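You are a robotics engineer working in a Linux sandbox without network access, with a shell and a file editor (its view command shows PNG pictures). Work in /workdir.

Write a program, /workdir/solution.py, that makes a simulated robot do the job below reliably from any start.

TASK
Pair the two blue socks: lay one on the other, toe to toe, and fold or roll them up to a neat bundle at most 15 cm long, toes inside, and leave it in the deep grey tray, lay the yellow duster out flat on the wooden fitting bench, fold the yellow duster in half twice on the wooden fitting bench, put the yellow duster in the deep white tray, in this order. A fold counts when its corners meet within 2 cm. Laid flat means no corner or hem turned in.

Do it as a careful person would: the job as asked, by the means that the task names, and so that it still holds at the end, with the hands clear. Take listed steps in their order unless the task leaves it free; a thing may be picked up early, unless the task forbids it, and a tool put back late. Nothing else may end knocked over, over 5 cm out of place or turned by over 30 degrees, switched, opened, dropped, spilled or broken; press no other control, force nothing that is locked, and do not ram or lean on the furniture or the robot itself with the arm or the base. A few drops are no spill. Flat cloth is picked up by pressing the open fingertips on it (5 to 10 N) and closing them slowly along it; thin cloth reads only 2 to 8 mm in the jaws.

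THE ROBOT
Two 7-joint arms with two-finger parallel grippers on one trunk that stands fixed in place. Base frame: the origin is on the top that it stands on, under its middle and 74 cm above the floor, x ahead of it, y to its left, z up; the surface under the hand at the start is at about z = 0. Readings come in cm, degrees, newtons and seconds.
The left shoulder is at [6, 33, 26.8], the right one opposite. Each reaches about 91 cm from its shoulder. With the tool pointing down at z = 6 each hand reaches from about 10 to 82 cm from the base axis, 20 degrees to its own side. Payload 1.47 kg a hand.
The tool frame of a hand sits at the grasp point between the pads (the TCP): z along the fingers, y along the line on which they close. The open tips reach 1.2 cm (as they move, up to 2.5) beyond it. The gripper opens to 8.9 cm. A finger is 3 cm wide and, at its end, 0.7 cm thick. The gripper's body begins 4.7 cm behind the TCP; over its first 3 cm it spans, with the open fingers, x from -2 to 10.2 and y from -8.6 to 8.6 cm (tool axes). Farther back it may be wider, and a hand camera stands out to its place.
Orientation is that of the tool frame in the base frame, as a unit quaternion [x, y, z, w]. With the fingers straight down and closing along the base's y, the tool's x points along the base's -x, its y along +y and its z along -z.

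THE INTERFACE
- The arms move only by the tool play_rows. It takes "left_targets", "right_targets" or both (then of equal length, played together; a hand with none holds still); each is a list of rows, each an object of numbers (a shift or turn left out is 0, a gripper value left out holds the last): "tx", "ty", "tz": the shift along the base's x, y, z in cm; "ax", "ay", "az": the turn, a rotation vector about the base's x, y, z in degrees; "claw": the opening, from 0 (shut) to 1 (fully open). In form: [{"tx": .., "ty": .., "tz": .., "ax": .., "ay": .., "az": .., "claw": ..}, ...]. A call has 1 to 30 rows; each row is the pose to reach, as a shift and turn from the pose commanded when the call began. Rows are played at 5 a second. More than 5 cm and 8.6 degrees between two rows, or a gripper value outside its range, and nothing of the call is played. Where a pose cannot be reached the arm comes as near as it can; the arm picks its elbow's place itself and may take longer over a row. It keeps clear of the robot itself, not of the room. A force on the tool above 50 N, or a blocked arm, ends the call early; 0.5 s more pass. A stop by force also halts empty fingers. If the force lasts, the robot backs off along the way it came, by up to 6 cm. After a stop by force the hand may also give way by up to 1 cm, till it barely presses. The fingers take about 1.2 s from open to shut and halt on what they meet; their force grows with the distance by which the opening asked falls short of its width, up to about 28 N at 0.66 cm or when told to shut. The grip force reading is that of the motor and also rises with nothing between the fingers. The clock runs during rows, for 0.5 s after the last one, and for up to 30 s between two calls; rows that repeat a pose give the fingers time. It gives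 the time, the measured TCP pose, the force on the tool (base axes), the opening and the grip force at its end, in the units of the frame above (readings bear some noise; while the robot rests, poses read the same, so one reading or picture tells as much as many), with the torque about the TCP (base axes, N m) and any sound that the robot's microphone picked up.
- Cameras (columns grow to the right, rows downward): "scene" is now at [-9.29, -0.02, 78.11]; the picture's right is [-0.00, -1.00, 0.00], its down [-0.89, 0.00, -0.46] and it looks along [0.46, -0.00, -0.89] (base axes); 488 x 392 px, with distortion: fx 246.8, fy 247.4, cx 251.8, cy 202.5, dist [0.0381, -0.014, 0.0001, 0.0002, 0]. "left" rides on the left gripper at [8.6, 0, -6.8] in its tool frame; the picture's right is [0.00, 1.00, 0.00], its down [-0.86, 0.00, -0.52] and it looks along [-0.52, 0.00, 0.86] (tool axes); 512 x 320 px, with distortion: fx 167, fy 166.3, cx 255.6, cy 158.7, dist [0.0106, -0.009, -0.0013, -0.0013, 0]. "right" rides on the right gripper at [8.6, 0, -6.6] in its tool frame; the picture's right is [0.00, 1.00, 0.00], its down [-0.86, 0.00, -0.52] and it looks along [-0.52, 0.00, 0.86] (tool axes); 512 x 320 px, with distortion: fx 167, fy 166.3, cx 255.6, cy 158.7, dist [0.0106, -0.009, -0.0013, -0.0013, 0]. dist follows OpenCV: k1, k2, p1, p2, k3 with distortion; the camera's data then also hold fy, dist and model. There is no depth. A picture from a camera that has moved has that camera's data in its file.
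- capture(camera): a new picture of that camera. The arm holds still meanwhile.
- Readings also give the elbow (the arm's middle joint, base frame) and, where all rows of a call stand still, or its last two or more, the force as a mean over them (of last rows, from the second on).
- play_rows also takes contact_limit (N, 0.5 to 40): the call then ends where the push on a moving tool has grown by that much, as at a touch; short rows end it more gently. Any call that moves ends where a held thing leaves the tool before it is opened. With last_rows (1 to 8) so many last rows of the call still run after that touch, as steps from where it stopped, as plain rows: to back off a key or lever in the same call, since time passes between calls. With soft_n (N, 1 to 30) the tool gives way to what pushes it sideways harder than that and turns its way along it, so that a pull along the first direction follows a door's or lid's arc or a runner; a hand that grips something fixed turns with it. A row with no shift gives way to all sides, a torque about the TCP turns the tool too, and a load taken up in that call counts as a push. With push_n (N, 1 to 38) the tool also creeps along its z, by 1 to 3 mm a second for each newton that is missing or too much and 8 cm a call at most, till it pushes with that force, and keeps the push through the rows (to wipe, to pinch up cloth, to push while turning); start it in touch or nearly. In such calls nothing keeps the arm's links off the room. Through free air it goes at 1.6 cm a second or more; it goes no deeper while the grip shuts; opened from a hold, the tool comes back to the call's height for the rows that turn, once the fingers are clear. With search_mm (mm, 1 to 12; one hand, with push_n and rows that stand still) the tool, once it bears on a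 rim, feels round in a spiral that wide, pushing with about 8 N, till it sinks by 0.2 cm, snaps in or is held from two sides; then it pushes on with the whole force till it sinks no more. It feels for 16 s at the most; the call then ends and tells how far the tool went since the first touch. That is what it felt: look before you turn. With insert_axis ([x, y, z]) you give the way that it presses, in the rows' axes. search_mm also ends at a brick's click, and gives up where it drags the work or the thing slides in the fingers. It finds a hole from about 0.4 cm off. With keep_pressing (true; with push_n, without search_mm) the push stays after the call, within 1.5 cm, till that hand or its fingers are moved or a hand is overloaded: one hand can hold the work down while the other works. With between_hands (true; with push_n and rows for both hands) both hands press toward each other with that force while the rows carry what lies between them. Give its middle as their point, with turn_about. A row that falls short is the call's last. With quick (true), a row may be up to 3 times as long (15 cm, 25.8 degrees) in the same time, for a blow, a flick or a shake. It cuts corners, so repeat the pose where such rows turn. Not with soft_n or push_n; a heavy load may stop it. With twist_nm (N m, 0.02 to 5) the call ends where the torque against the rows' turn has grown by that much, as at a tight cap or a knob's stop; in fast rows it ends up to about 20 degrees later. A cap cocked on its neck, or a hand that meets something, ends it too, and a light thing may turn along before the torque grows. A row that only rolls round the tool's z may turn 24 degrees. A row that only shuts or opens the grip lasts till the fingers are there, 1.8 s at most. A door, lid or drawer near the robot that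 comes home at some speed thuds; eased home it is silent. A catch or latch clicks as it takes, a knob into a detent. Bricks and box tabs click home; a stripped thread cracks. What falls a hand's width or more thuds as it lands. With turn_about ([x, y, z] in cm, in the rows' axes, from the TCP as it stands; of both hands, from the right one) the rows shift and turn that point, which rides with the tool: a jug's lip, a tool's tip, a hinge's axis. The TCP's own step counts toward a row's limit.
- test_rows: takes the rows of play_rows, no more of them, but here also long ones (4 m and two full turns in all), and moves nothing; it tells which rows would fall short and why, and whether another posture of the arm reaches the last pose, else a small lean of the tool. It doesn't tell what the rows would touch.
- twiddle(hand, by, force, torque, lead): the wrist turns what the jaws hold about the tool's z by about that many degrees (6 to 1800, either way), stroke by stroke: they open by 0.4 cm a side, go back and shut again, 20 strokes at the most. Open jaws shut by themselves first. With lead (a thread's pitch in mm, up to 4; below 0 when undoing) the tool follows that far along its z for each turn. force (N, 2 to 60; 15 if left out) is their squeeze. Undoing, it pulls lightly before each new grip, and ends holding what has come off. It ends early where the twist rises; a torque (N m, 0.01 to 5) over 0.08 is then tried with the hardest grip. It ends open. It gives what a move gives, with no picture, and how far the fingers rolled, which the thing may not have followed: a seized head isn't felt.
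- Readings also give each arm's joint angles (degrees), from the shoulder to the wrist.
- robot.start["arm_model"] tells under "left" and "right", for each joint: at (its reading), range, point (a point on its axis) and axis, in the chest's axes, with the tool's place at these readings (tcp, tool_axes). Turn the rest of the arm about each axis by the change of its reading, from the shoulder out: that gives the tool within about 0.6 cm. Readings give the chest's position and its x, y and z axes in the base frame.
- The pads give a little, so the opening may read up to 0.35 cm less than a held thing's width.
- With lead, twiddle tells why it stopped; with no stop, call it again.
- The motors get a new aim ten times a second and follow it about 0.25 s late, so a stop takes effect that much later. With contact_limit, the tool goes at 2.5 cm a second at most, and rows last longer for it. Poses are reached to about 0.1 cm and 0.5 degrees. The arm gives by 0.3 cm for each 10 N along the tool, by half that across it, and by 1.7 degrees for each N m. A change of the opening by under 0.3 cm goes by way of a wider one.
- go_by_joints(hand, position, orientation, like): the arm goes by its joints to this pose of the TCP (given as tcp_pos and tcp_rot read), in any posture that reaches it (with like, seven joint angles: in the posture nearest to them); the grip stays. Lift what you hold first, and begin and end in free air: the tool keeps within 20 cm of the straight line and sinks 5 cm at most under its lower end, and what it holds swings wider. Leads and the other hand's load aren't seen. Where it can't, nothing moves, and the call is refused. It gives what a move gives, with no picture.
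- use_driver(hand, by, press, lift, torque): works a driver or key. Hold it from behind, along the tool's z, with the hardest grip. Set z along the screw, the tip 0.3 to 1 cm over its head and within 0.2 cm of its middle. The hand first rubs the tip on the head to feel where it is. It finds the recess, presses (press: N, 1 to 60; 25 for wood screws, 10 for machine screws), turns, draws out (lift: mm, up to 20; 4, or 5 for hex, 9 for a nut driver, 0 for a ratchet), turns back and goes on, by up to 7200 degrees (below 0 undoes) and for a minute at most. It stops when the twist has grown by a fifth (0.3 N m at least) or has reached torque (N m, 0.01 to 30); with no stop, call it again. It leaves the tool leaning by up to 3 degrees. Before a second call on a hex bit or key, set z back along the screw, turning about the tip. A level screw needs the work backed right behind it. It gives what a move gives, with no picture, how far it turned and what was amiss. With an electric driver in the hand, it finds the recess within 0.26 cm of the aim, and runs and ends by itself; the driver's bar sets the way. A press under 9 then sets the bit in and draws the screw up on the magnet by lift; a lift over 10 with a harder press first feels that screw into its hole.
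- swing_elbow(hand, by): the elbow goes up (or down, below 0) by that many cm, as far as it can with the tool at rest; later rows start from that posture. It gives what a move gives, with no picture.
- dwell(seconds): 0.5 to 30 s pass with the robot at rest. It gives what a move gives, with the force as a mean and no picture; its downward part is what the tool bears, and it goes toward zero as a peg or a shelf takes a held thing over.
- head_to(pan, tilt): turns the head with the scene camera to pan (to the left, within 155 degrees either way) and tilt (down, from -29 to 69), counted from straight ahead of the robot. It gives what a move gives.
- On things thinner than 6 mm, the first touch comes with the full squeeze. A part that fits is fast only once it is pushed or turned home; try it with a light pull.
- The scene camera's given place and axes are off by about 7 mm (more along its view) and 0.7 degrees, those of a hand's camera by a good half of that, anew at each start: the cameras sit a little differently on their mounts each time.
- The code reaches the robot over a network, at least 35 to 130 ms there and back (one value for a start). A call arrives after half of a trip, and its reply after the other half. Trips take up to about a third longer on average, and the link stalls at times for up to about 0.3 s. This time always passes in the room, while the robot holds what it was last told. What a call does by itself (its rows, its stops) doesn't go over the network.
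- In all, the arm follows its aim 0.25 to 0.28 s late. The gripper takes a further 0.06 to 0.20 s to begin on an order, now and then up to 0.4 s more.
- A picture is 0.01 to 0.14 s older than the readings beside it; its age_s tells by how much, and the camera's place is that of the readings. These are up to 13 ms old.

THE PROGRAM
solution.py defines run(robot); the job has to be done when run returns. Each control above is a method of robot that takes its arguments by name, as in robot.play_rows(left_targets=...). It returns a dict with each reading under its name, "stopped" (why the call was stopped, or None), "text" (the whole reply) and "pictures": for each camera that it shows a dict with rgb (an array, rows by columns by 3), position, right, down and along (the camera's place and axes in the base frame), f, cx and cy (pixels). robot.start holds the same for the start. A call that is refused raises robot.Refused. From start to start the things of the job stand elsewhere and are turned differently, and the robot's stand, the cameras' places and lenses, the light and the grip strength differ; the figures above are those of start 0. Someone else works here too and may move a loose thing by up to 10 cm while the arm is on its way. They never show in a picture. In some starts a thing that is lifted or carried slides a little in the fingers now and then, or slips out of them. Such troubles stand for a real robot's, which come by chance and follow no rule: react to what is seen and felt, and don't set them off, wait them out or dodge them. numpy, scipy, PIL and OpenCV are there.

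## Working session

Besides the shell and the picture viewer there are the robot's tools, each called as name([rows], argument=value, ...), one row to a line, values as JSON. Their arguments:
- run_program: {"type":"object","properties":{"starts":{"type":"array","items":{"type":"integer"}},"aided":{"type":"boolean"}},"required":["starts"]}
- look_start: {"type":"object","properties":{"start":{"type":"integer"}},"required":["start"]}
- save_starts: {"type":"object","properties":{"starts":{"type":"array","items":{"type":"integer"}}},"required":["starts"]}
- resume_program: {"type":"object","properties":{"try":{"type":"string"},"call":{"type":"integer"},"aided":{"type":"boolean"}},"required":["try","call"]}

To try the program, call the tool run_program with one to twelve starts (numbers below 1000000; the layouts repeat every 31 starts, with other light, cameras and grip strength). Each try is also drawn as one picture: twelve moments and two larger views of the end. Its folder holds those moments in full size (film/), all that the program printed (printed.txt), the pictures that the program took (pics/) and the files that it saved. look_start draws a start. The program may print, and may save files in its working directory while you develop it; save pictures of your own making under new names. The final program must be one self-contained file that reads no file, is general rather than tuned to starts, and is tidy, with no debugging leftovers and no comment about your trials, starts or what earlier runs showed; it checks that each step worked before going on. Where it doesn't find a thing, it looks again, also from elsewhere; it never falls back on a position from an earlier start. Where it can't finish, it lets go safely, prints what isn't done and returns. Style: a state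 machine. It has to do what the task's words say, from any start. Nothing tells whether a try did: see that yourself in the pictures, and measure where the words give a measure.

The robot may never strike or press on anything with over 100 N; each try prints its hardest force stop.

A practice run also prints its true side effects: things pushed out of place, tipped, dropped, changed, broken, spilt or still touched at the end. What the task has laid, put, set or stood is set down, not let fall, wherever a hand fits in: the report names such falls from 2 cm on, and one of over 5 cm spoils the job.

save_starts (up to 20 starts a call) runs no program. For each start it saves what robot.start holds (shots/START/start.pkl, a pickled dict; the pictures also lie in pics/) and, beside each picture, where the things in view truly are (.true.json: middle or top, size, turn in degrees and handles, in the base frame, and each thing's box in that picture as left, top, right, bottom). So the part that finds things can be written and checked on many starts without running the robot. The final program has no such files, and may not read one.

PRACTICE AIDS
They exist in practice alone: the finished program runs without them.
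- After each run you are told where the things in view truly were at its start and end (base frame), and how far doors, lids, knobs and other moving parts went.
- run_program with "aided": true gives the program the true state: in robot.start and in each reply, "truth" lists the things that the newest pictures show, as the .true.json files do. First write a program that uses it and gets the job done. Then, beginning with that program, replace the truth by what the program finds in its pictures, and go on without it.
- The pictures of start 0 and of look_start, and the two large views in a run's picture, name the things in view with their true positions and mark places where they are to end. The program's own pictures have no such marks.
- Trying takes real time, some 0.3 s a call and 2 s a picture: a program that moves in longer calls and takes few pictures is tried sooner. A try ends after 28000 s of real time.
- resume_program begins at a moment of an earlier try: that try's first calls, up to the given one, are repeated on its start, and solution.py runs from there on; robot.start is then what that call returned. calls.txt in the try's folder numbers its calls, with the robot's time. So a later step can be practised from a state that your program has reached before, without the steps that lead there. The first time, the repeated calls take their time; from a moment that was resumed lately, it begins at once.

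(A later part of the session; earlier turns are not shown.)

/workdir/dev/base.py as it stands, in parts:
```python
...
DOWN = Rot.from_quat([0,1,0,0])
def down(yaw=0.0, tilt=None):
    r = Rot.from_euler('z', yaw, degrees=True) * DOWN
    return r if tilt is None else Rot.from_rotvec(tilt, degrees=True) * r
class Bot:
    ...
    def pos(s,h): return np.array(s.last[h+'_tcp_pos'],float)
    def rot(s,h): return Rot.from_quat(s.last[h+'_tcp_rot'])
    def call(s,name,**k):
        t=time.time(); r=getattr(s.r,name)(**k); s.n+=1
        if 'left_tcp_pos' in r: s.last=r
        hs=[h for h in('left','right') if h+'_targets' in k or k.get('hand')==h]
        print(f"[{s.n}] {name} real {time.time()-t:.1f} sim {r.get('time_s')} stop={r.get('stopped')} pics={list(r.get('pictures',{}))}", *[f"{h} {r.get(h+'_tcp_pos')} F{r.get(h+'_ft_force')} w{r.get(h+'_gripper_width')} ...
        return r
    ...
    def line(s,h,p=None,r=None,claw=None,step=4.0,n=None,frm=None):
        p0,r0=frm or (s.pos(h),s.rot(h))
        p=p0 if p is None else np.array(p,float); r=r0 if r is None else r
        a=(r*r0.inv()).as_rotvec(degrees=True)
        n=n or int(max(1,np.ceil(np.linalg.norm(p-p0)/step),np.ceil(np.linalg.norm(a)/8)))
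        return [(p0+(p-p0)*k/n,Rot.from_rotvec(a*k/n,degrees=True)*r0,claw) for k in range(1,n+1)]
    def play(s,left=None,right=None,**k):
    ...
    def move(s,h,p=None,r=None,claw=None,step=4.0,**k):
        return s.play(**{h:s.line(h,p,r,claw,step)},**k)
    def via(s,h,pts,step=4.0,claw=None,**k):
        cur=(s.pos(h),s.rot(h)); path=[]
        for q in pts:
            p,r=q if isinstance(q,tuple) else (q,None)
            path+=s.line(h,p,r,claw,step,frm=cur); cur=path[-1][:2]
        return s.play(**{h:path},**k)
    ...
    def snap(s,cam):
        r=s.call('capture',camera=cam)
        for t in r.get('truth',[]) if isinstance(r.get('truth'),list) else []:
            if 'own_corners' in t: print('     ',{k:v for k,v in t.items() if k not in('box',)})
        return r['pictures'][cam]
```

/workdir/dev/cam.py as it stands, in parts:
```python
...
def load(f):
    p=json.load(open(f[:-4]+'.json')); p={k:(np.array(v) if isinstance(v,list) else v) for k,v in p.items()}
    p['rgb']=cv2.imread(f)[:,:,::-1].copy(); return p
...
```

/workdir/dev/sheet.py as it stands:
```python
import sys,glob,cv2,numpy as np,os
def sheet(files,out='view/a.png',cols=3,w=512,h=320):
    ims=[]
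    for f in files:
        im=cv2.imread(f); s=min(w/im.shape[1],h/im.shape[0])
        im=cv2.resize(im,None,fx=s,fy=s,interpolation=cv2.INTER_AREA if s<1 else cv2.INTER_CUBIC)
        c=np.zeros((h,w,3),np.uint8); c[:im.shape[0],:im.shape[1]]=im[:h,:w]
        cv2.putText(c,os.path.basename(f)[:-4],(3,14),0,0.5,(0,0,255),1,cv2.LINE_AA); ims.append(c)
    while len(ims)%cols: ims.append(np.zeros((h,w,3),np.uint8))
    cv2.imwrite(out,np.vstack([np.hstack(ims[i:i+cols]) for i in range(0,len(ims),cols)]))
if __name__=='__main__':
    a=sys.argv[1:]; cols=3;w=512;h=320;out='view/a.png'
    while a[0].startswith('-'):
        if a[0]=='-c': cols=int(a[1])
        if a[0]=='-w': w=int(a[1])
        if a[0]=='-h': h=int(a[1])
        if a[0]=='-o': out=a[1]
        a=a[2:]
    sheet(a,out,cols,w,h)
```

View /workdir/view/a.png

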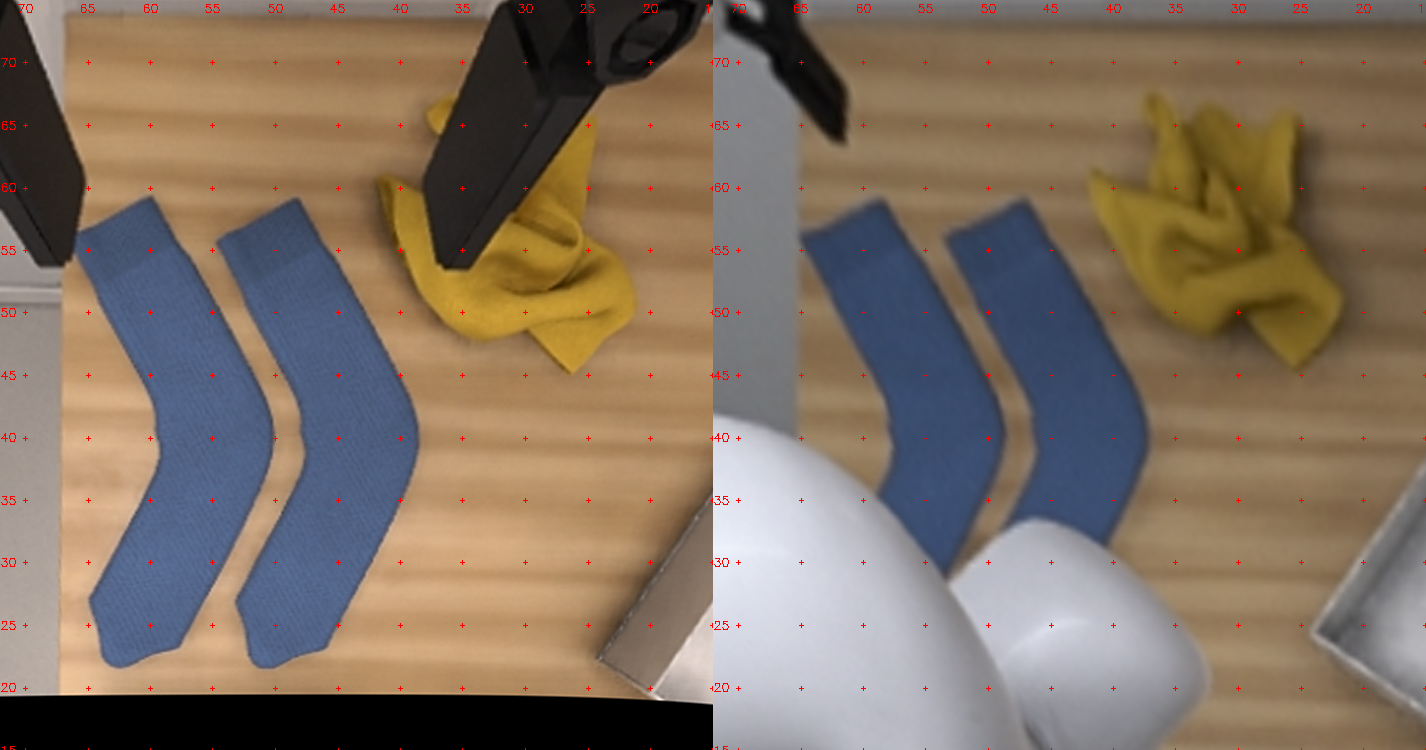

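```bash
cd /workdir && cat >> dev/base.py <<'E'
def tip(w):
    s=0.6448-(8.89-w)/11
    return 1.2+5.5*np.sqrt(1-s*s)-4.204
def pinch(b,h,xy,yaw,w=4.0,top=0.6,n=8,F=7,pre=None,approach=True):
    r=down(yaw)
    if approach:
        b.via(h,(pre or [])+[(np.r_[xy,top+tip(w)+4],r),(np.r_[xy,top+tip(w)+0.7],r)],claw=w/8.89,step=4.5)
    b.play(**{h:b.line(h,np.r_[xy,tip(w)-0.4],r,step=0.5)},contact_limit=3)
    f=b.last[h+'_ft_force'][2]
    z0=b.pos(h)[2]-tip(w)
    print('surface',z0,'f',f)
    path=[]
    for ww in [w]+list(np.linspace(w,0,n+1)[1:])+[0,0]:
        path.append((np.r_[xy,z0+tip(ww)-0.03*F],r,ww/8.89))
    b.play(**{h:path})
def which(robot):
    import glob
    for f in glob.glob('/workdir/shots/*/start.pkl'):
        s=pickle.load(open(f,'rb'))
        if np.allclose(s['left_tcp_pos'],robot.start['left_tcp_pos'],atol=0.05) and np.allclose(s['right_tcp_pos'],robot.start['right_tcp_pos'],atol=0.05): return int(f.split('/')[-2])
def release(b,h,w=3.0,up=10):
    p,r=b.pos(h),b.rot(h)
    b.play(**{h:[(p,r,w/8.89)]*3+b.line(h,p+[0,0,3],step=1.5)+b.line(h,p+[0,0,up],step=4,frm=(p+[0,0,3],r))})
def look(b,h,xy,yaw=-90,z=26):
    r=Rot.from_euler('z',yaw,degrees=True)*down(0,[0,20,0])
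    off=Rot.from_euler('z',yaw,degrees=True).apply([1,0,0])
    b.move(h,np.r_[xy,z]+off*5,r,claw=1,step=4.8); return b.snap(h)
E
cat > dev/e2.py <<'E'
def run(robot):
    b=Bot(robot); s=which(robot); print('start',s, time.ctime())
    L='left'
    if s==0:
        pinch(b,L,[39.6,52.8],0,w=3.5); b.snap(L)
        b.via(L,[[39.6,51.5,6.5],[39.6,42.5,6],[39.6,40.3,3.4]],step=1.5); b.snap(L); b.snap('right')
        release(b,L); look(b,L,[40,50])
        pinch(b,L,[25.5,49.3],-119,w=4.5,top=1.2); b.snap(L)
        b.via(L,[[27,48.5,8],[32,45.7,11],[37,43,7],[39,42,4.2]],step=2); b.snap(L); b.snap('right')
        release(b,L); look(b,L,[40,50])
    if s==31:
        pinch(b,L,[39.6,53.5],-90,w=3.5); b.snap(L)
        b.via(L,[[39.6,52,8],[39.6,43,7],[39.6,41.3,3.4]],step=1.5); b.snap(L); b.snap('right')
        release(b,L); look(b,L,[40,50])
    if s==62:
        pinch(b,L,[25.5,61.2],-119,w=3.5); b.snap(L)
        b.via(L,[[27,61,12],(np.array([40,58,30]),down(-100)),(np.array([50,56,42]),down(-90))],step=3); b.snap(L); b.snap('right')
        b.via(L,[[54,51,40]],step=2);b.snap(L); b.snap('right')
        b.via(L,[[52,50,32],[44,47,22],(np.array([34,46,11]),down(-105)),(np.array([25.5,49.5,3.5]),down(-119))],step=2);b.snap(L); b.snap('right')
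        release(b,L); look(b,L,[40,50])
    if s==4:
        look(b,L,[55,32],z=18)
        pinch(b,L,[48,26],-95,w=4,top=2); b.snap(L)
        b.via(L,[[50,28,15],[52,30,42]],step=3); b.snap(L); b.snap('right'); b.snap('scene')
        b.via(L,[[58,-5,42]],step=4) if False else None
        b.via(L,[[54,32,30],[48,32,15],[38,36,4]],step=2.5); 
        release(b,L); look(b,L,[52,32])
    print(time.ctime())
E
cat dev/base.py dev/e2.py > solution.py
```

```text
(no output)
```

run_program(starts=[0,31,62,4], aided=true)

```text
start 0: the program ran to its end; ended at 39 s after 20 calls; force stops 0; side effects: none; picture: runs/005_start0/film.png
truly, at the start (base frame, cm): blue sock middle [40.0, 58.6, 0.3], its own corners (two of the hem, then the upper outer ends) [[21.9, 63.0, 0.6], [39.4, 50.2, 0.2], [59.4, 60.1, 0.3], [55.7, 66.7, 0.6]], the middle of its top edge [37.2, 59.8, 0.2], 100% lying open; blue sock middle [40.0, 46.9, 0.3], its own corners (two of the hem, then the upper outer ends) [[21.9, 51.3, 0.6], [39.4, 38.5, 0.2], [59.4, 48.4, 0.3], [55.7, 55.0, 0.6]], the middle of its top edge [37.2, 48.1, 0.2], 100% lying open; yellow duster middle [56.2, 32.4, 1.9], its own corners [[65.4, 38.7, 1.5], [64.7, 28.0, 0.3], [45.4, 26.5, 0.5], [60.3, 42.5, 1.5]], 30% lying open; wooden fitting bench top [34.5, -0.5, 0.0], turned -90.0 degrees; deep white tray top [25.5, 9.8, 0.4], turned -34.0 degrees; deep white tray middle [25.5, 9.8, 2.3], turned -34.0 degrees; deep grey tray middle [7.2, 54.9, 2.3], turned -92.0 degrees
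truly, at the end (base frame, cm): deep grey tray top [7.2, 54.9, 0.4], turned -92.0 degrees; blue sock middle [39.8, 47.2, 1.2], its own corners (two of the hem, then the upper outer ends) [[33.8, 43.6, 4.2], [37.3, 38.7, 0.2], [52.9, 54.1, 0.5], [47.0, 58.6, 0.7]], the middle of its top edge [35.8, 46.3, 0.7], 71% lying open; blue sock middle [41.7, 45.4, 0.8], its own corners (two of the hem, then the upper outer ends) [[36.3, 43.5, 2.4], [36.9, 39.3, 0.1], [57.6, 47.8, 0.2], [54.2, 54.6, 0.4]], the middle of its top edge [35.3, 48.8, 0.1], 74% lying open; yellow duster middle [56.2, 32.4, 1.9], its own corners [[65.4, 38.7, 1.5], [64.7, 28.0, 0.3], [45.4, 26.5, 0.5], [60.3, 42.5, 1.5]], 30% lying open; wooden fitting bench top [34.5, -0.5, 0.0], turned -90.0 degrees; deep white tray top [25.5, 9.8, 0.4], turned -34.0 degrees; deep white tray middle [25.5, 9.8, 2.3], turned -34.0 degrees; deep grey tray middle [7.2, 54.9, 2.3], turned -92.0 degrees
s': [[37.1, 42.9, 1.8], [37.5, 39.0, 0.1], [57.6, 47.8, 0.2], [54.3, 54.6, 0.4]], 'lies_open': 0.71, 'neck': [35.4, 48.4, 0.5]}
      {'name': 'yellow duster', 'centre': [56.2, 32.4, 1.9], 'corners': [[48.5, 34.9, 0.7], [49.6, 22.8, 1.3], [64.7, 26.0, 1.9], [60.3, 42.5, 1.5]], 'top_z': 5.6, 'own_corners': [[65.4, 38.7, 1.5], [64.7, 28.0, 0.3], [45.4, 26.5, 0.5], [60.3, 42.5, 1.5]], 'lies_open': 0.3}
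[17] capture real 1.6 sim None stop=None pics=['right']
      {'name': 'blue sock', 'centre': [40.1, 46.9, 1.2], 'corners': [[32.7, 40.8, 0.8], [38.0, 38.4, 0.2], [52.9, 54.1, 0.5], [46.9, 58.6, 0.7]], 'top_z': 4.1, 'own_corners': [[34.9, 42.7, 4.0], [38.0, 38.4, 0.2], [52.9, 54.1, 0.5], [46.9, 58.6, 0.7]], 'lies_open': 0.69, 'neck': [36.2, 45.9, 0.8]}
      {'name': 'blue sock', 'centre': [42.0, 45.2, 0.8], 'corners': [[31.3, 41.3, 0.9], [37.1, 38.3, 2.3], [57.6, 47.8, 0.2], [54.3, 54.6, 0.4]], 'top_z': 3.3, 'own_corners': [[37.1, 42.9, 1.8], [37.5, 39.0, 0.1], [57.6, 47.8, 0.2], [54.3, 54.6, 0.4]], 'lies_open': 0.71, 'neck': [35.4, 48.4, 0.5]}
      {'name': 'yellow duster', 'centre': [56.2, 32.4, 1.9], 'corners': [[48.5, 34.9, 0.7], [49.6, 22.8, 1.3], [64.7, 26.0, 1.9], [60.3, 42.5, 1.5]], 'top_z': 5.6, 'own_corners': [[65.4, 38.7, 1.5], [64.7, 28.0, 0.3], [45.4, 26.5, 0.5], [60.3, 42.5, 1.5]], 'lies_open': 0.3}
[18] play_rows real 14.1 sim 37.1 stop=None pics=[] left [38.92, 42.19, 13.92] F[-0.2, 0.3, -0.6] w3.0 g0.1
[19] play_rows real 4.1 sim 38.7 stop=None pics=[] left [39.87, 44.84, 26.03] F[0.0, 0.0, -0.8] w8.83 g0.0
[20] capture real 1.3 sim None stop=None pics=['left']
      {'name': 'blue sock', 'centre': [39.8, 47.2, 1.2], 'corners': [[32.1, 41.3, 0.7], [37.3, 38.7, 0.2], [52.9, 54.1, 0.5], [47.0, 58.6, 0.7]], 'top_z': 4.2, 'own_corners': [[33.8, 43.6, 4.2], [37.3, 38.7, 0.2], [52.9, 54.1, 0.5], [47.0, 58.6, 0.7]], 'lies_open': 0.71, 'neck': [35.8, 46.3, 0.7]}
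      {'name': 'blue sock', 'centre': [41.7, 45.4, 0.8], 'corners': [[30.6, 42.1, 0.4], [37.1, 38.3, 0.8], [57.6, 47.8, 0.2], [54.2, 54.6, 0.4]], 'top_z': 2.7, 'own_corners': [[36.3, 43.5, 2.4], [36.9, 39.3, 0.1], [57.6, 47.8, 0.2], [54.2, 54.6, 0.4]], 'lies_open': 0.74, 'neck': [35.3, 48.8, 0.1]}
      {'name': 'yellow duster', 'centre': [56.2, 32.4, 1.9], 'corners': [[48.5, 34.9, 0.7], [49.6, 22.8, 1.3], [64.7, 26.0, 1.9], [60.3, 42.5, 1.5]], 'top_z': 5.6, 'own_corners': [[65.4, 38.7, 1.5], [64.7, 28.0, 0.3], [45.4, 26.5, 0.5], [60.3, 42.5, 1.5]], 'lies_open': 0.3}
Tue Dec 22 05:54:30 2026

start 31: the program ran to its end; ended at 17 s after 10 calls; force stops 0; side effects: none; picture: runs/005_start31/film.png
truly, at the start (base frame, cm): blue sock middle [40.0, 58.7, 0.3], its own corners (two of the hem, then the upper outer ends) [[21.9, 63.0, 0.6], [39.3, 50.2, 0.2], [59.4, 60.1, 0.3], [55.6, 66.7, 0.6]], the middle of its top edge [37.2, 59.8, 0.2], 100% lying open; blue sock middle [40.0, 47.0, 0.3], its own corners (two of the hem, then the upper outer ends) [[21.9, 51.3, 0.6], [39.3, 38.5, 0.2], [59.4, 48.4, 0.3], [55.6, 55.0, 0.6]], the middle of its top edge [37.2, 48.1, 0.2], 100% lying open; yellow duster middle [56.2, 32.5, 1.9], its own corners [[65.4, 38.7, 1.5], [64.6, 28.0, 0.3], [45.4, 26.5, 0.5], [60.3, 42.5, 1.5]], 30% lying open; wooden fitting bench top [34.5, -0.5, 0.0], turned -90.0 degrees; deep white tray top [25.4, 9.8, 0.4], turned -34.0 degrees; deep white tray middle [25.4, 9.8, 2.3], turned -34.0 degrees; deep grey tray middle [7.2, 54.9, 2.3], turned -92.0 degrees
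truly, at the end (base frame, cm): deep grey tray top [7.2, 54.9, 0.4], turned -92.0 degrees; blue sock middle [40.3, 48.8, 0.8], its own corners (two of the hem, then the upper outer ends) [[32.8, 57.5, 0.4], [39.3, 38.1, 0.5], [53.0, 54.2, 0.2], [47.3, 58.5, 1.0]], the middle of its top edge [38.5, 45.8, 4.1], 87% lying open; blue sock middle [39.9, 46.7, 0.3], its own corners (two of the hem, then the upper outer ends) [[22.1, 51.3, 0.5], [39.3, 38.2, 0.1], [59.3, 48.3, 0.2], [55.4, 54.8, 0.6]], the middle of its top edge [37.2, 47.6, 0.1], 100% lying open; yellow duster middle [56.2, 32.5, 1.9], its own corners [[65.4, 38.7, 1.5], [64.6, 28.0, 0.3], [45.4, 26.5, 0.5], [60.3, 42.5, 1.5]], 30% lying open; wooden fitting bench top [34.5, -0.5, 0.0], turned -90.0 degrees; deep white tray top [25.4, 9.8, 0.4], turned -34.0 degrees; deep white tray middle [25.4, 9.8, 2.3], turned -34.0 degrees; deep grey tray middle [7.2, 54.9, 2.3], turned -92.0 degrees
_corners': [[22.1, 51.3, 0.5], [39.3, 38.2, 0.1], [59.3, 48.3, 0.2], [55.4, 54.8, 0.6]], 'lies_open': 1.0, 'neck': [37.2, 47.6, 0.1]}
      {'name': 'yellow duster', 'centre': [56.2, 32.5, 1.9], 'corners': [[48.5, 34.9, 0.7], [49.5, 22.8, 1.3], [64.7, 26.0, 1.9], [60.3, 42.5, 1.5]], 'top_z': 5.6, 'own_corners': [[65.4, 38.7, 1.5], [64.6, 28.0, 0.3], [45.4, 26.5, 0.5], [60.3, 42.5, 1.5]], 'lies_open': 0.3}
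[7] capture real 1.6 sim None stop=None pics=['right']
      {'name': 'blue sock', 'centre': [40.4, 48.9, 0.7], 'corners': [[30.3, 52.2, 0.5], [39.8, 38.2, 0.6], [53.0, 54.3, 0.4], [32.9, 57.5, 0.5]], 'top_z': 3.6, 'own_corners': [[32.3, 57.4, 0.5], [39.1, 38.2, 1.7], [53.0, 54.3, 0.4], [47.0, 58.7, 0.8]], 'lies_open': 0.85, 'neck': [39.7, 45.7, 3.6]}
      {'name': 'blue sock', 'centre': [39.9, 46.7, 0.3], 'corners': [[22.5, 51.8, 0.5], [23.4, 45.9, 0.4], [59.3, 48.3, 0.2], [55.4, 54.8, 0.6]], 'top_z': 1.1, 'own_corners': [[22.1, 51.3, 0.5], [39.3, 38.2, 0.1], [59.3, 48.3, 0.2], [55.4, 54.8, 0.6]], 'lies_open': 1.0, 'neck': [37.2, 47.6, 0.1]}
      {'name': 'yellow duster', 'centre': [56.2, 32.5, 1.9], 'corners': [[48.5, 34.9, 0.7], [49.5, 22.8, 1.3], [64.7, 26.0, 1.9], [60.3, 42.5, 1.5]], 'top_z': 5.6, 'own_corners': [[65.4, 38.7, 1.5], [64.6, 28.0, 0.3], [45.4, 26.5, 0.5], [60.3, 42.5, 1.5]], 'lies_open': 0.3}
[8] play_rows real 12.4 sim 15.6 stop=None pics=[] left [39.52, 41.21, 13.19] F[0.3, 0.2, 0.2] w2.98 g0.1
[9] play_rows real 2.7 sim 16.9 stop=None pics=[] left [40.01, 45.08, 25.92] F[0.5, 0.8, -0.3] w8.87 g0.0
[10] capture real 0.9 sim None stop=None pics=['left']
      {'name': 'blue sock', 'centre': [40.3, 48.8, 0.8], 'corners': [[30.3, 52.6, 0.4], [41.0, 38.3, 0.3], [53.0, 54.2, 0.2], [32.8, 57.5, 0.4]], 'top_z': 4.6, 'own_corners': [[32.8, 57.5, 0.4], [39.3, 38.1, 0.5], [53.0, 54.2, 0.2], [47.3, 58.5, 1.0]], 'lies_open': 0.87, 'neck': [38.5, 45.8, 4.1]}
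      {'name': 'blue sock', 'centre': [39.9, 46.7, 0.3], 'corners': [[22.5, 51.8, 0.5], [23.4, 45.9, 0.4], [59.3, 48.3, 0.2], [55.4, 54.8, 0.6]], 'top_z': 1.1, 'own_corners': [[22.1, 51.3, 0.5], [39.3, 38.2, 0.1], [59.3, 48.3, 0.2], [55.4, 54.8, 0.6]], 'lies_open': 1.0, 'neck': [37.2, 47.6, 0.1]}
      {'name': 'yellow duster', 'centre': [56.2, 32.5, 1.9], 'corners': [[48.5, 34.9, 0.7], [49.5, 22.8, 1.3], [64.7, 26.0, 1.9], [60.3, 42.5, 1.5]], 'top_z': 5.6, 'own_corners': [[65.4, 38.7, 1.5], [64.6, 28.0, 0.3], [45.4, 26.5, 0.5], [60.3, 42.5, 1.5]], 'lies_open': 0.3}
Tue Dec 22 05:52:14 2026

start 62: the program ran to its end; ended at 25 s after 16 calls; force stops 1, the hardest at 50 N; side effects: none; picture: runs/005_start62/film.png
truly, at the start (base frame, cm): blue sock middle [40.0, 58.7, 0.3], its own corners (two of the hem, then the upper outer ends) [[21.9, 63.0, 0.6], [39.3, 50.2, 0.2], [59.4, 60.1, 0.3], [55.6, 66.7, 0.6]], the middle of its top edge [37.2, 59.8, 0.2], 100% lying open; blue sock middle [40.0, 47.0, 0.3], its own corners (two of the hem, then the upper outer ends) [[21.9, 51.3, 0.6], [39.3, 38.5, 0.2], [59.4, 48.4, 0.3], [55.6, 55.0, 0.6]], the middle of its top edge [37.2, 48.1, 0.2], 100% lying open; yellow duster middle [56.2, 32.5, 1.9], its own corners [[65.4, 38.7, 1.5], [64.6, 28.0, 0.3], [45.4, 26.5, 0.5], [60.3, 42.5, 1.5]], 30% lying open; wooden fitting bench top [34.5, -0.5, 0.0], turned -90.0 degrees; deep white tray top [25.4, 9.8, 0.4], turned -34.0 degrees; deep white tray middle [25.4, 9.8, 2.3], turned -34.0 degrees; deep grey tray middle [7.2, 54.9, 2.3], turned -92.0 degrees
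truly, at the end (base frame, cm): deep grey tray top [7.2, 54.9, 0.4], turned -92.0 degrees; blue sock middle [46.8, 55.5, 1.7], its own corners (two of the hem, then the upper outer ends) [[49.1, 50.3, 2.1], [49.0, 51.0, 0.7], [46.5, 60.9, 0.9], [43.8, 58.3, 0.2]], the middle of its top edge [44.0, 56.3, 1.3], 46% lying open; blue sock middle [39.9, 46.9, 0.3], its own corners (two of the hem, then the upper outer ends) [[21.9, 51.3, 0.5], [39.3, 38.5, 0.1], [59.3, 48.6, 0.2], [55.2, 54.9, 0.7]], the middle of its top edge [37.2, 48.0, 0.3], 100% lying open; yellow duster middle [56.2, 32.5, 1.9], its own corners [[65.4, 38.7, 1.5], [64.6, 28.0, 0.3], [45.4, 26.5, 0.5], [60.3, 42.5, 1.5]], 30% lying open; wooden fitting bench top [34.5, -0.5, 0.0], turned -90.0 degrees; deep white tray top [25.4, 9.8, 0.4], turned -34.0 degrees; deep white tray middle [25.4, 9.8, 2.3], turned -34.0 degrees; deep grey tray middle [7.2, 54.9, 2.3], turned -92.0 degrees
pen': 1.0, 'neck': [37.2, 48.1, 0.2]}
      {'name': 'yellow duster', 'centre': [56.2, 32.5, 1.9], 'corners': [[48.5, 34.9, 0.7], [49.5, 22.8, 1.3], [64.7, 26.0, 1.9], [60.3, 42.5, 1.5]], 'top_z': 5.6, 'own_corners': [[65.4, 38.7, 1.5], [64.6, 28.0, 0.3], [45.4, 26.5, 0.5], [60.3, 42.5, 1.5]], 'lies_open': 0.3}
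[13] capture real 1.3 sim None stop=None pics=['right']
      {'name': 'blue sock', 'centre': [47.5, 57.5, 20.8], 'corners': [[42.4, 57.8, 5.4], [47.8, 51.6, 20.8], [51.2, 61.3, 9.2], [45.3, 60.8, 3.7]], 'top_z': 35.9, 'own_corners': [[45.7, 56.7, 32.3], [47.9, 51.9, 19.2], [47.7, 60.6, 2.6], [42.4, 57.8, 5.4]], 'lies_open': 0.18, 'neck': [47.6, 59.3, 24.8]}
      {'name': 'blue sock', 'centre': [40.0, 47.0, 0.3], 'corners': [[22.2, 51.7, 0.6], [23.3, 46.0, 0.5], [59.4, 48.4, 0.3], [55.6, 55.0, 0.6]], 'top_z': 1.0, 'own_corners': [[21.9, 51.3, 0.6], [39.3, 38.5, 0.2], [59.4, 48.4, 0.3], [55.6, 55.0, 0.6]], 'lies_open': 1.0, 'neck': [37.2, 48.1, 0.2]}
      {'name': 'yellow duster', 'centre': [56.2, 32.5, 1.9], 'corners': [[48.5, 34.9, 0.7], [49.5, 22.8, 1.3], [64.7, 26.0, 1.9], [60.3, 42.5, 1.5]], 'top_z': 5.6, 'own_corners': [[65.4, 38.7, 1.5], [64.6, 28.0, 0.3], [45.4, 26.5, 0.5], [60.3, 42.5, 1.5]], 'lies_open': 0.3}
[14] play_rows real 9.6 sim 22.7 stop=stopped in row 5 (left hand): the arm was blocked; the commanded pose is now the measured one pics=[] left [47.22, 56.1, 37.54] F[0.0, 0.1, 0.2] w2.95 g0.0
[15] play_rows real 2.4 sim 24.9 stop=None pics=[] left [40.05, 45.09, 26.22] F[-1.2, 0.8, 1.2] w8.88 g0.1
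[16] capture real 1.4 sim None stop=None pics=['left']
      {'name': 'blue sock', 'centre': [46.8, 55.5, 1.7], 'corners': [[40.5, 51.5, 1.0], [45.2, 47.2, 0.5], [52.1, 61.7, 0.2], [45.8, 62.3, 0.6]], 'top_z': 6.2, 'own_corners': [[49.1, 50.3, 2.1], [49.0, 51.0, 0.7], [46.5, 60.9, 0.9], [43.8, 58.3, 0.2]], 'lies_open': 0.46, 'neck': [44.0, 56.3, 1.3]}
      {'name': 'blue sock', 'centre': [39.9, 46.9, 0.3], 'corners': [[22.2, 51.7, 0.5], [23.3, 46.0, 0.5], [59.3, 48.6, 0.2], [55.2, 54.9, 0.7]], 'top_z': 1.1, 'own_corners': [[21.9, 51.3, 0.5], [39.3, 38.5, 0.1], [59.3, 48.6, 0.2], [55.2, 54.9, 0.7]], 'lies_open': 1.0, 'neck': [37.2, 48.0, 0.3]}
      {'name': 'yellow duster', 'centre': [56.2, 32.5, 1.9], 'corners': [[48.5, 34.9, 0.7], [49.5, 22.8, 1.3], [64.7, 26.0, 1.9], [60.3, 42.5, 1.5]], 'top_z': 5.6, 'own_corners': [[65.4, 38.7, 1.5], [64.6, 28.0, 0.3], [45.4, 26.5, 0.5], [60.3, 42.5, 1.5]], 'lies_open': 0.3}
Tue Dec 22 05:53:28 2026

start 4: the program ran to its end; ended at 29 s after 14 calls; force stops 0; side effects: none; picture: runs/005_start4/film.png
truly, at the start (base frame, cm): blue sock middle [40.0, 58.6, 0.3], its own corners (two of the hem, then the upper outer ends) [[21.9, 63.0, 0.6], [39.4, 50.2, 0.2], [59.4, 60.1, 0.3], [55.7, 66.7, 0.6]], the middle of its top edge [37.2, 59.8, 0.2], 100% lying open; blue sock middle [40.0, 46.9, 0.3], its own corners (two of the hem, then the upper outer ends) [[21.9, 51.3, 0.6], [39.4, 38.5, 0.2], [59.4, 48.4, 0.3], [55.7, 55.0, 0.6]], the middle of its top edge [37.2, 48.1, 0.2], 100% lying open; yellow duster middle [56.2, 32.4, 1.9], its own corners [[65.4, 38.7, 1.5], [64.7, 28.0, 0.3], [45.4, 26.5, 0.5], [60.3, 42.5, 1.5]], 30% lying open; wooden fitting bench top [34.5, -0.5, 0.0], turned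 -90.0 degrees; deep white tray top [21.3, 16.4, 0.4], turned 8.0 degrees; deep white tray middle [21.3, 16.4, 2.3], turned 8.0 degrees; deep grey tray middle [7.8, 52.7, 2.3], turned -171.0 degrees
truly, at the end (base frame, cm): deep grey tray top [7.8, 52.7, 0.4], turned -171.0 degrees; blue sock middle [40.0, 58.6, 0.3], its own corners (two of the hem, then the upper outer ends) [[21.9, 63.0, 0.6], [39.4, 50.2, 0.2], [59.4, 60.1, 0.3], [55.7, 66.7, 0.6]], the middle of its top edge [37.2, 59.8, 0.2], 100% lying open; blue sock middle [39.8, 46.9, 0.3], its own corners (two of the hem, then the upper outer ends) [[21.9, 51.3, 0.5], [39.1, 38.7, 0.1], [59.2, 48.1, 0.2], [55.6, 54.7, 0.6]], the middle of its top edge [37.1, 48.1, 0.2], 100% lying open; yellow duster middle [47.9, 36.9, 1.8], its own corners [[51.4, 37.4, 0.3], [53.0, 29.6, 0.3], [37.4, 34.1, 1.5], [44.0, 37.3, 0.3]], 29% lying open; wooden fitting bench top [34.5, -0.5, 0.0], turned -90.0 degrees; deep white tray top [21.3, 16.4, 0.4], turned 8.0 degrees; deep white tray middle [21.3, 16.4, 2.3], turned 8.0 degrees
 48.1, 0.2]}
      {'name': 'yellow duster', 'centre': [51.2, 32.4, 19.0], 'corners': [[44.8, 37.1, 14.5], [47.3, 27.6, 24.2], [58.7, 31.8, 9.1], [57.2, 36.6, 5.9]], 'top_z': 34.3, 'own_corners': [[52.2, 36.9, 1.2], [47.9, 28.4, 9.6], [50.3, 28.5, 32.2], [44.8, 37.1, 14.5]], 'lies_open': 0.14}
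[10] capture real 1.3 sim None stop=None pics=['scene']
      {'name': 'blue sock', 'centre': [40.0, 58.6, 0.3], 'corners': [[22.2, 63.4, 0.6], [23.3, 57.7, 0.5], [59.4, 60.1, 0.3], [55.7, 66.7, 0.6]], 'top_z': 1.0, 'own_corners': [[21.9, 63.0, 0.6], [39.4, 50.2, 0.2], [59.4, 60.1, 0.3], [55.7, 66.7, 0.6]], 'lies_open': 1.0, 'neck': [37.2, 59.8, 0.2]}
      {'name': 'blue sock', 'centre': [40.0, 46.9, 0.3], 'corners': [[22.2, 51.7, 0.5], [23.3, 45.9, 0.5], [59.4, 48.4, 0.3], [55.7, 55.0, 0.6]], 'top_z': 1.0, 'own_corners': [[21.9, 51.3, 0.6], [39.4, 38.5, 0.2], [59.4, 48.4, 0.3], [55.7, 55.0, 0.6]], 'lies_open': 1.0, 'neck': [37.2, 48.1, 0.2]}
      {'name': 'yellow duster', 'centre': [51.3, 32.1, 19.0], 'corners': [[44.8, 35.9, 14.3], [48.2, 27.2, 27.0], [60.4, 32.1, 9.0], [58.1, 35.4, 5.9]], 'top_z': 34.3, 'own_corners': [[53.2, 35.9, 1.1], [47.8, 28.4, 9.5], [50.3, 28.5, 32.2], [44.8, 35.9, 14.3]], 'lies_open': 0.13}
[11] play_rows real 16.7 sim 24.3 stop=None pics=[] left [37.97, 36.01, 4.2] F[0.3, 0.5, 2.5] w0.6 g5.4
[12] play_rows real 12.1 sim 26.7 stop=None pics=[] left [37.89, 36.04, 13.94] F[0.1, -0.4, -0.4] w2.99 g0.0
[13] play_rows real 2.8 sim 28.4 stop=None pics=[] left [52.02, 26.9, 26.09] F[0.2, 0.4, -0.7] w8.87 g0.1
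[14] capture real 0.9 sim None stop=None pics=['left']
      {'name': 'blue sock', 'centre': [40.0, 58.6, 0.3], 'corners': [[22.2, 63.4, 0.6], [23.3, 57.7, 0.5], [59.4, 60.1, 0.3], [55.7, 66.7, 0.6]], 'top_z': 1.0, 'own_corners': [[21.9, 63.0, 0.6], [39.4, 50.2, 0.2], [59.4, 60.1, 0.3], [55.7, 66.7, 0.6]], 'lies_open': 1.0, 'neck': [37.2, 59.8, 0.2]}
      {'name': 'blue sock', 'centre': [39.8, 46.9, 0.3], 'corners': [[22.2, 51.7, 0.5], [23.2, 46.0, 0.5], [59.2, 48.1, 0.2], [55.6, 54.7, 0.6]], 'top_z': 1.0, 'own_corners': [[21.9, 51.3, 0.5], [39.1, 38.7, 0.1], [59.2, 48.1, 0.2], [55.6, 54.7, 0.6]], 'lies_open': 1.0, 'neck': [37.1, 48.1, 0.2]}
      {'name': 'yellow duster', 'centre': [47.9, 36.9, 1.8], 'corners': [[36.1, 39.2, 1.3], [35.3, 34.2, 0.4], [55.7, 31.3, 1.2], [58.8, 43.4, 1.4]], 'top_z': 5.6, 'own_corners': [[51.4, 37.4, 0.3], [53.0, 29.6, 0.3], [37.4, 34.1, 1.5], [44.0, 37.3, 0.3]], 'lies_open': 0.29}
Tue Dec 22 05:52:29 2026
```

```bash
cd /workdir; for s in 0 62 4; do grep -v "'name'" runs/005_start$s/printed.txt | cut -c1-210 | sed 's/the force on the tool changed by as much as was asked; the commanded pose now lies on the row.s line, as far along as the tool got/touch/; s/stop=None pics=\[\]//'; done; grep start runs/005_start31/printed.txt; python3 dev/sheet.py -c 4 -w 480 -h 300 runs/005_start0/pics/0{0[1-9],[1-9]*}_*.png runs/005_start31/pics/0{0[1-9],[1-9]*}_*.png
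```

```text
start 0 Tue Dec 22 05:50:49 2026
[1] play_rows real 2.4 sim 2.0  left [39.71, 53.04, 3.78] F[-0.6, 0.8, -0.1] w3.47 g0.0
[2] play_rows real 5.4 sim 3.5 stop=stopped in row 4 (left hand): touch pics=[] left 
surface 0.30029794339071225 f 2.2
[3] play_rows real 24.1 sim 8.2  left [39.53, 52.79, 2.68] F[0.9, 0.5, 6.1] w0.39 g27.8
[4] capture real 1.9 sim None stop=None pics=['left']
[5] play_rows real 40.0 sim 11.4  left [39.44, 40.17, 3.19] F[-1.1, 0.4, 0.3] w0.39 g27.7
[6] capture real 2.1 sim None stop=None pics=['left']
[7] capture real 2.1 sim None stop=None pics=['right']
[8] play_rows real 18.3 sim 14.5  left [39.43, 40.06, 12.97] F[-0.1, 1.0, -0.1] w2.96 g0.1
[9] play_rows real 4.2 sim 17.6  left [40.05, 45.1, 26.26] F[0.1, -0.5, 0.0] w8.84 g0.0
[10] capture real 0.9 sim None stop=None pics=['left']
[11] play_rows real 2.6 sim 19.6  left [25.42, 49.23, 4.01] F[0.4, 0.0, -0.2] w4.52 g0.1
[12] play_rows real 8.5 sim 21.3 stop=stopped in row 5 (left hand): touch pics=[] lef
surface 0.32261012117852994 f 2.1
[13] play_rows real 64.3 sim 31.1  left [25.53, 49.29, 2.76] F[0.2, 0.0, 5.0] w0.47 g7.6
[14] capture real 2.1 sim None stop=None pics=['left']
[15] play_rows real 18.9 sim 34.4  left [38.76, 41.98, 4.08] F[-0.2, -0.4, 0.8] w0.47 g6.9
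[16] capture real 1.7 sim None stop=None pics=['left']
[17] capture real 1.6 sim None stop=None pics=['right']
[18] play_rows real 14.1 sim 37.1  left [38.92, 42.19, 13.92] F[-0.2, 0.3, -0.6] w3.0 g0.1
[19] play_rows real 4.1 sim 38.7  left [39.87, 44.84, 26.03] F[0.0, 0.0, -0.8] w8.83 g0.0
[20] capture real 1.3 sim None stop=None pics=['left']
Tue Dec 22 05:54:30 2026
start 62 Tue Dec 22 05:50:49 2026
[1] play_rows real 5.0 sim 3.8  left [25.51, 61.51, 3.63] F[0.3, 0.7, 1.0] w3.49 g0.0
[2] play_rows real 6.1 sim 5.2 stop=stopped in row 4 (left hand): touch pics=[] left 
surface 0.29029794339071247 f 2.2
[3] play_rows real 49.8 sim 14.1  left [25.49, 61.07, 2.73] F[-0.6, -0.7, 5.8] w0.39 g20.6
[4] capture real 3.0 sim None stop=None pics=['left']
[5] play_rows real 48.5 sim 18.3 stop=stopped in row 18 (left hand): the force on the tool passed its limit at 50 N (the readings are from after the stop); the commanded pose is now the measured one pics=[] lef
[6] capture real 1.7 sim None stop=None pics=['left']
[7] capture real 1.5 sim None stop=None pics=['right']
[8] play_rows real 9.7 sim 19.3 stop=stopped in row 2 (left hand): the arm was blocked; the commanded pose is now the measured one pics=[] left [46.67, 56.39, 38.04] F[-0.1, 1.5, 0.3] w0.37 g19.9
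[9] capture real 2.1 sim None stop=None pics=['left']
[10] capture real 1.3 sim None stop=None pics=['right']
[11] play_rows real 13.7 sim 20.6 stop=stopped in row 4 (left hand): the arm was blocked (hand on something outside); the commanded pose is now the measured one pics=[] left [47.32, 56.2, 37.46] F[-0.4, -0.5, 0
[12] capture real 1.4 sim None stop=None pics=['left']
[13] capture real 1.3 sim None stop=None pics=['right']
[14] play_rows real 9.6 sim 22.7 stop=stopped in row 5 (left hand): the arm was blocked; the commanded pose is now the measured one pics=[] left [47.22, 56.1, 37.54] F[0.0, 0.1, 0.2] w2.95 g0.0
[15] play_rows real 2.4 sim 24.9  left [40.05, 45.09, 26.22] F[-1.2, 0.8, 1.2] w8.88 g0.1
[16] capture real 1.4 sim None stop=None pics=['left']
Tue Dec 22 05:53:28 2026
start 4 Tue Dec 22 05:50:49 2026
[1] play_rows real 3.7 sim 3.3  left [54.99, 26.9, 17.92] F[-0.5, -0.4, 1.2] w8.89 g0.0
[2] capture real 1.0 sim None stop=None pics=['left']
[3] play_rows real 2.3 sim 4.8  left [47.99, 26.11, 5.2] F[0.1, 0.1, -1.4] w3.94 g0.1
[4] play_rows real 6.1 sim 6.9 stop=stopped in row 7 (left hand): touch pics=[] left 
surface 0.4954085291237744 f 2.7
[5] play_rows real 35.0 sim 16.2  left [47.99, 26.06, 2.9] F[0.6, -0.6, 3.5] w0.66 g7.4
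[6] capture real 1.9 sim None stop=None pics=['left']
[7] play_rows real 14.0 sim 19.9 stop=stopped in row 15 (left hand): the arm was blocked (hand on something outside); the commanded pose is now the measured one pics=[] left [51.08, 29.53, 35.99] F[0.0, 0.7, -1
[8] capture real 1.4 sim None stop=None pics=['left']
[9] capture real 1.2 sim None stop=None pics=['right']
[10] capture real 1.3 sim None stop=None pics=['scene']
[11] play_rows real 16.7 sim 24.3  left [37.97, 36.01, 4.2] F[0.3, 0.5, 2.5] w0.6 g5.4
[12] play_rows real 12.1 sim 26.7  left [37.89, 36.04, 13.94] F[0.1, -0.4, -0.4] w2.99 g0.0
[13] play_rows real 2.8 sim 28.4  left [52.02, 26.9, 26.09] F[0.2, 0.4, -0.7] w8.87 g0.1
[14] capture real 0.9 sim None stop=None pics=['left']
Tue Dec 22 05:52:29 2026
start 31 Tue Dec 22 05:50:49 2026
```

View /workdir/view/a.png

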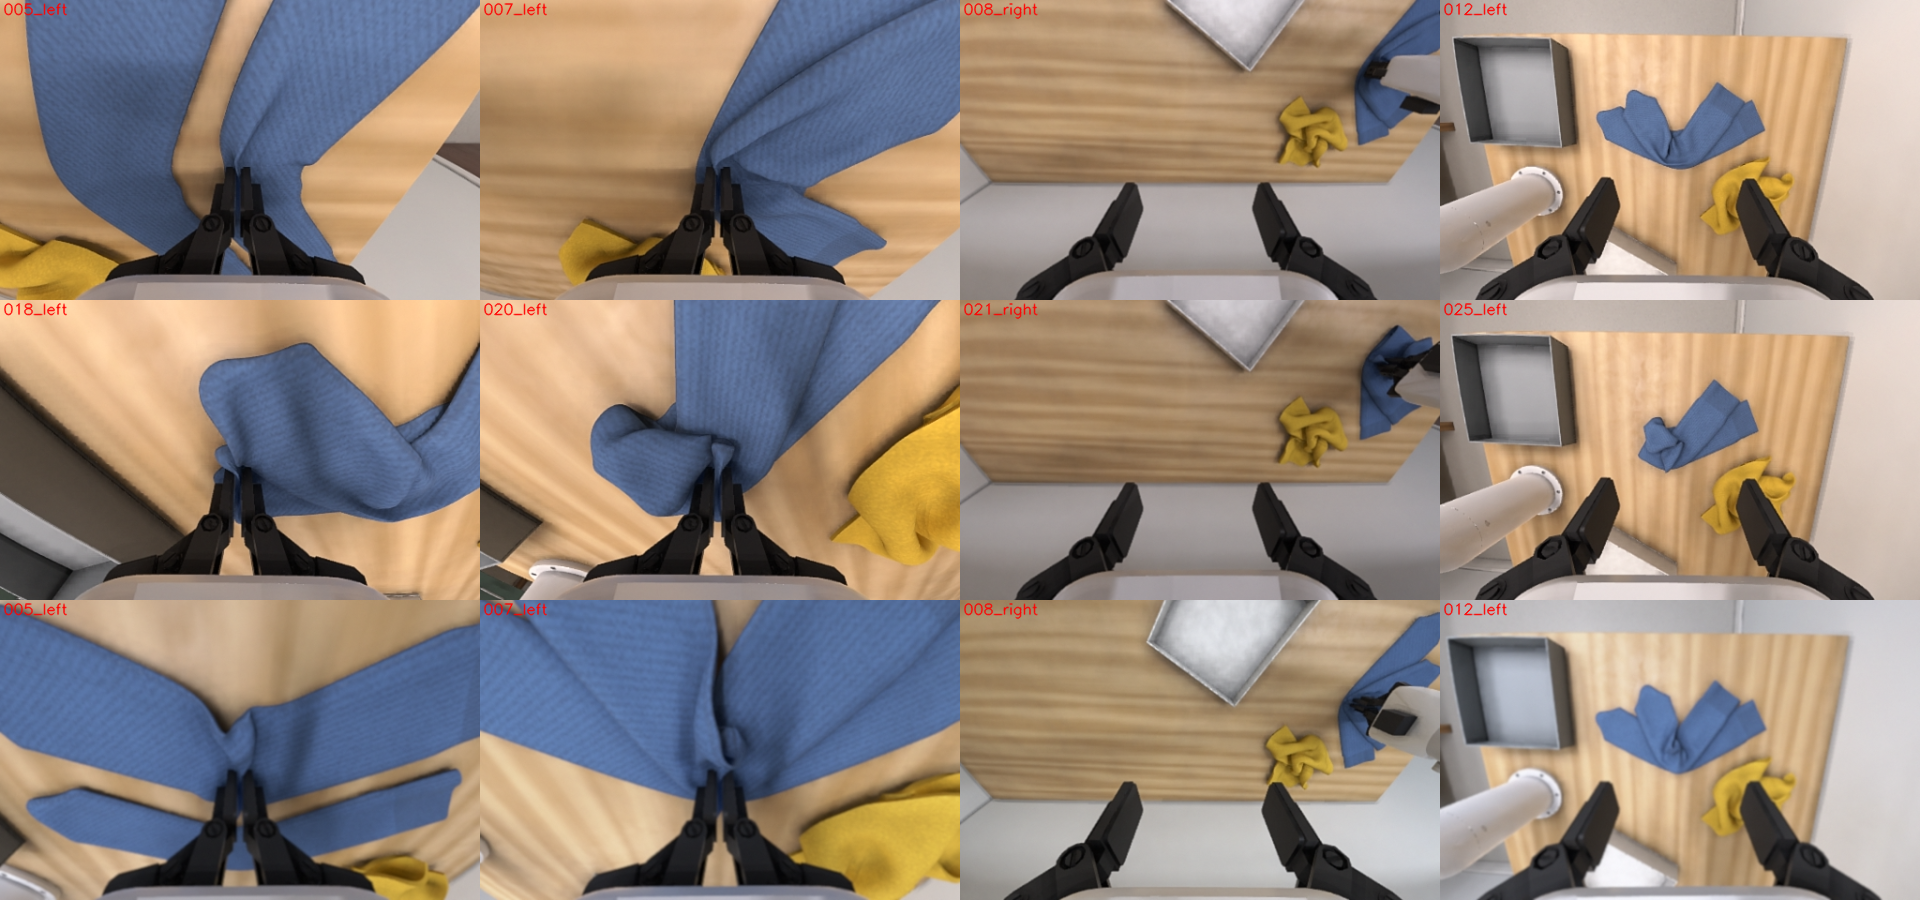

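```bash
cd /workdir && python3 dev/sheet.py -c 4 -w 480 -h 330 runs/005_start62/pics/0{0[1-9],[1-9]*}_*.png runs/005_start4/pics/0{0[1-9],[1-9]*}_*.png  runs/005_start4/film/11*; grep "^\[5\]" runs/005_start62/printed.txt; python3 - <<'E'
s=open('/workdir/dev/base.py').read()
s=s.replace("def down(","""LOG=[]
def log(*a):
    with open('log.txt','a') as f: print(*a,file=f)
def down(""",1).replace("print(f\"[{s.n}]","log(f\"[{s.n}]").replace("print('surface'","log('surface'")
s=s.replace("print('     ',{k:v for k,v in t.items() if k not in('box',)})","log('     T',t['name'][:4],t['own_corners'],'top',t['top_z'],'open',t['lies_open'])")
s=s.replace("stop={r.get('stopped')} pics={list(r.get('pictures',{}))}","{(r.get('stopped') or '')[:70]} {' '.join(r.get('pictures',{}))}")
open('/workdir/dev/base.py','w').write(s)
E
cat > dev/e3.py <<'E'
def run(robot):
    b=Bot(robot); s=which(robot); log('start',s, time.ctime())
    for pan,tilt in [(0,25),(-50,25),(50,25),(-110,30),(110,30),(-45,-5)]:
        r=b.call('head_to',pan=pan,tilt=tilt)
        if 'scene' not in r.get('pictures',{}): b.snap('scene')
    log(time.ctime())
E
cat dev/base.py dev/e3.py > solution.py
```

```text
[5] play_rows real 48.5 sim 18.3 stop=stopped in row 18 (left hand): the force on the tool passed its limit at 50 N (the readings are from after the stop); the commanded pose is now the measured one pics=[] left [46.67, 56.47, 38.12] F[-0.5, 0.0, 0.1] w0.37 g19.9
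```

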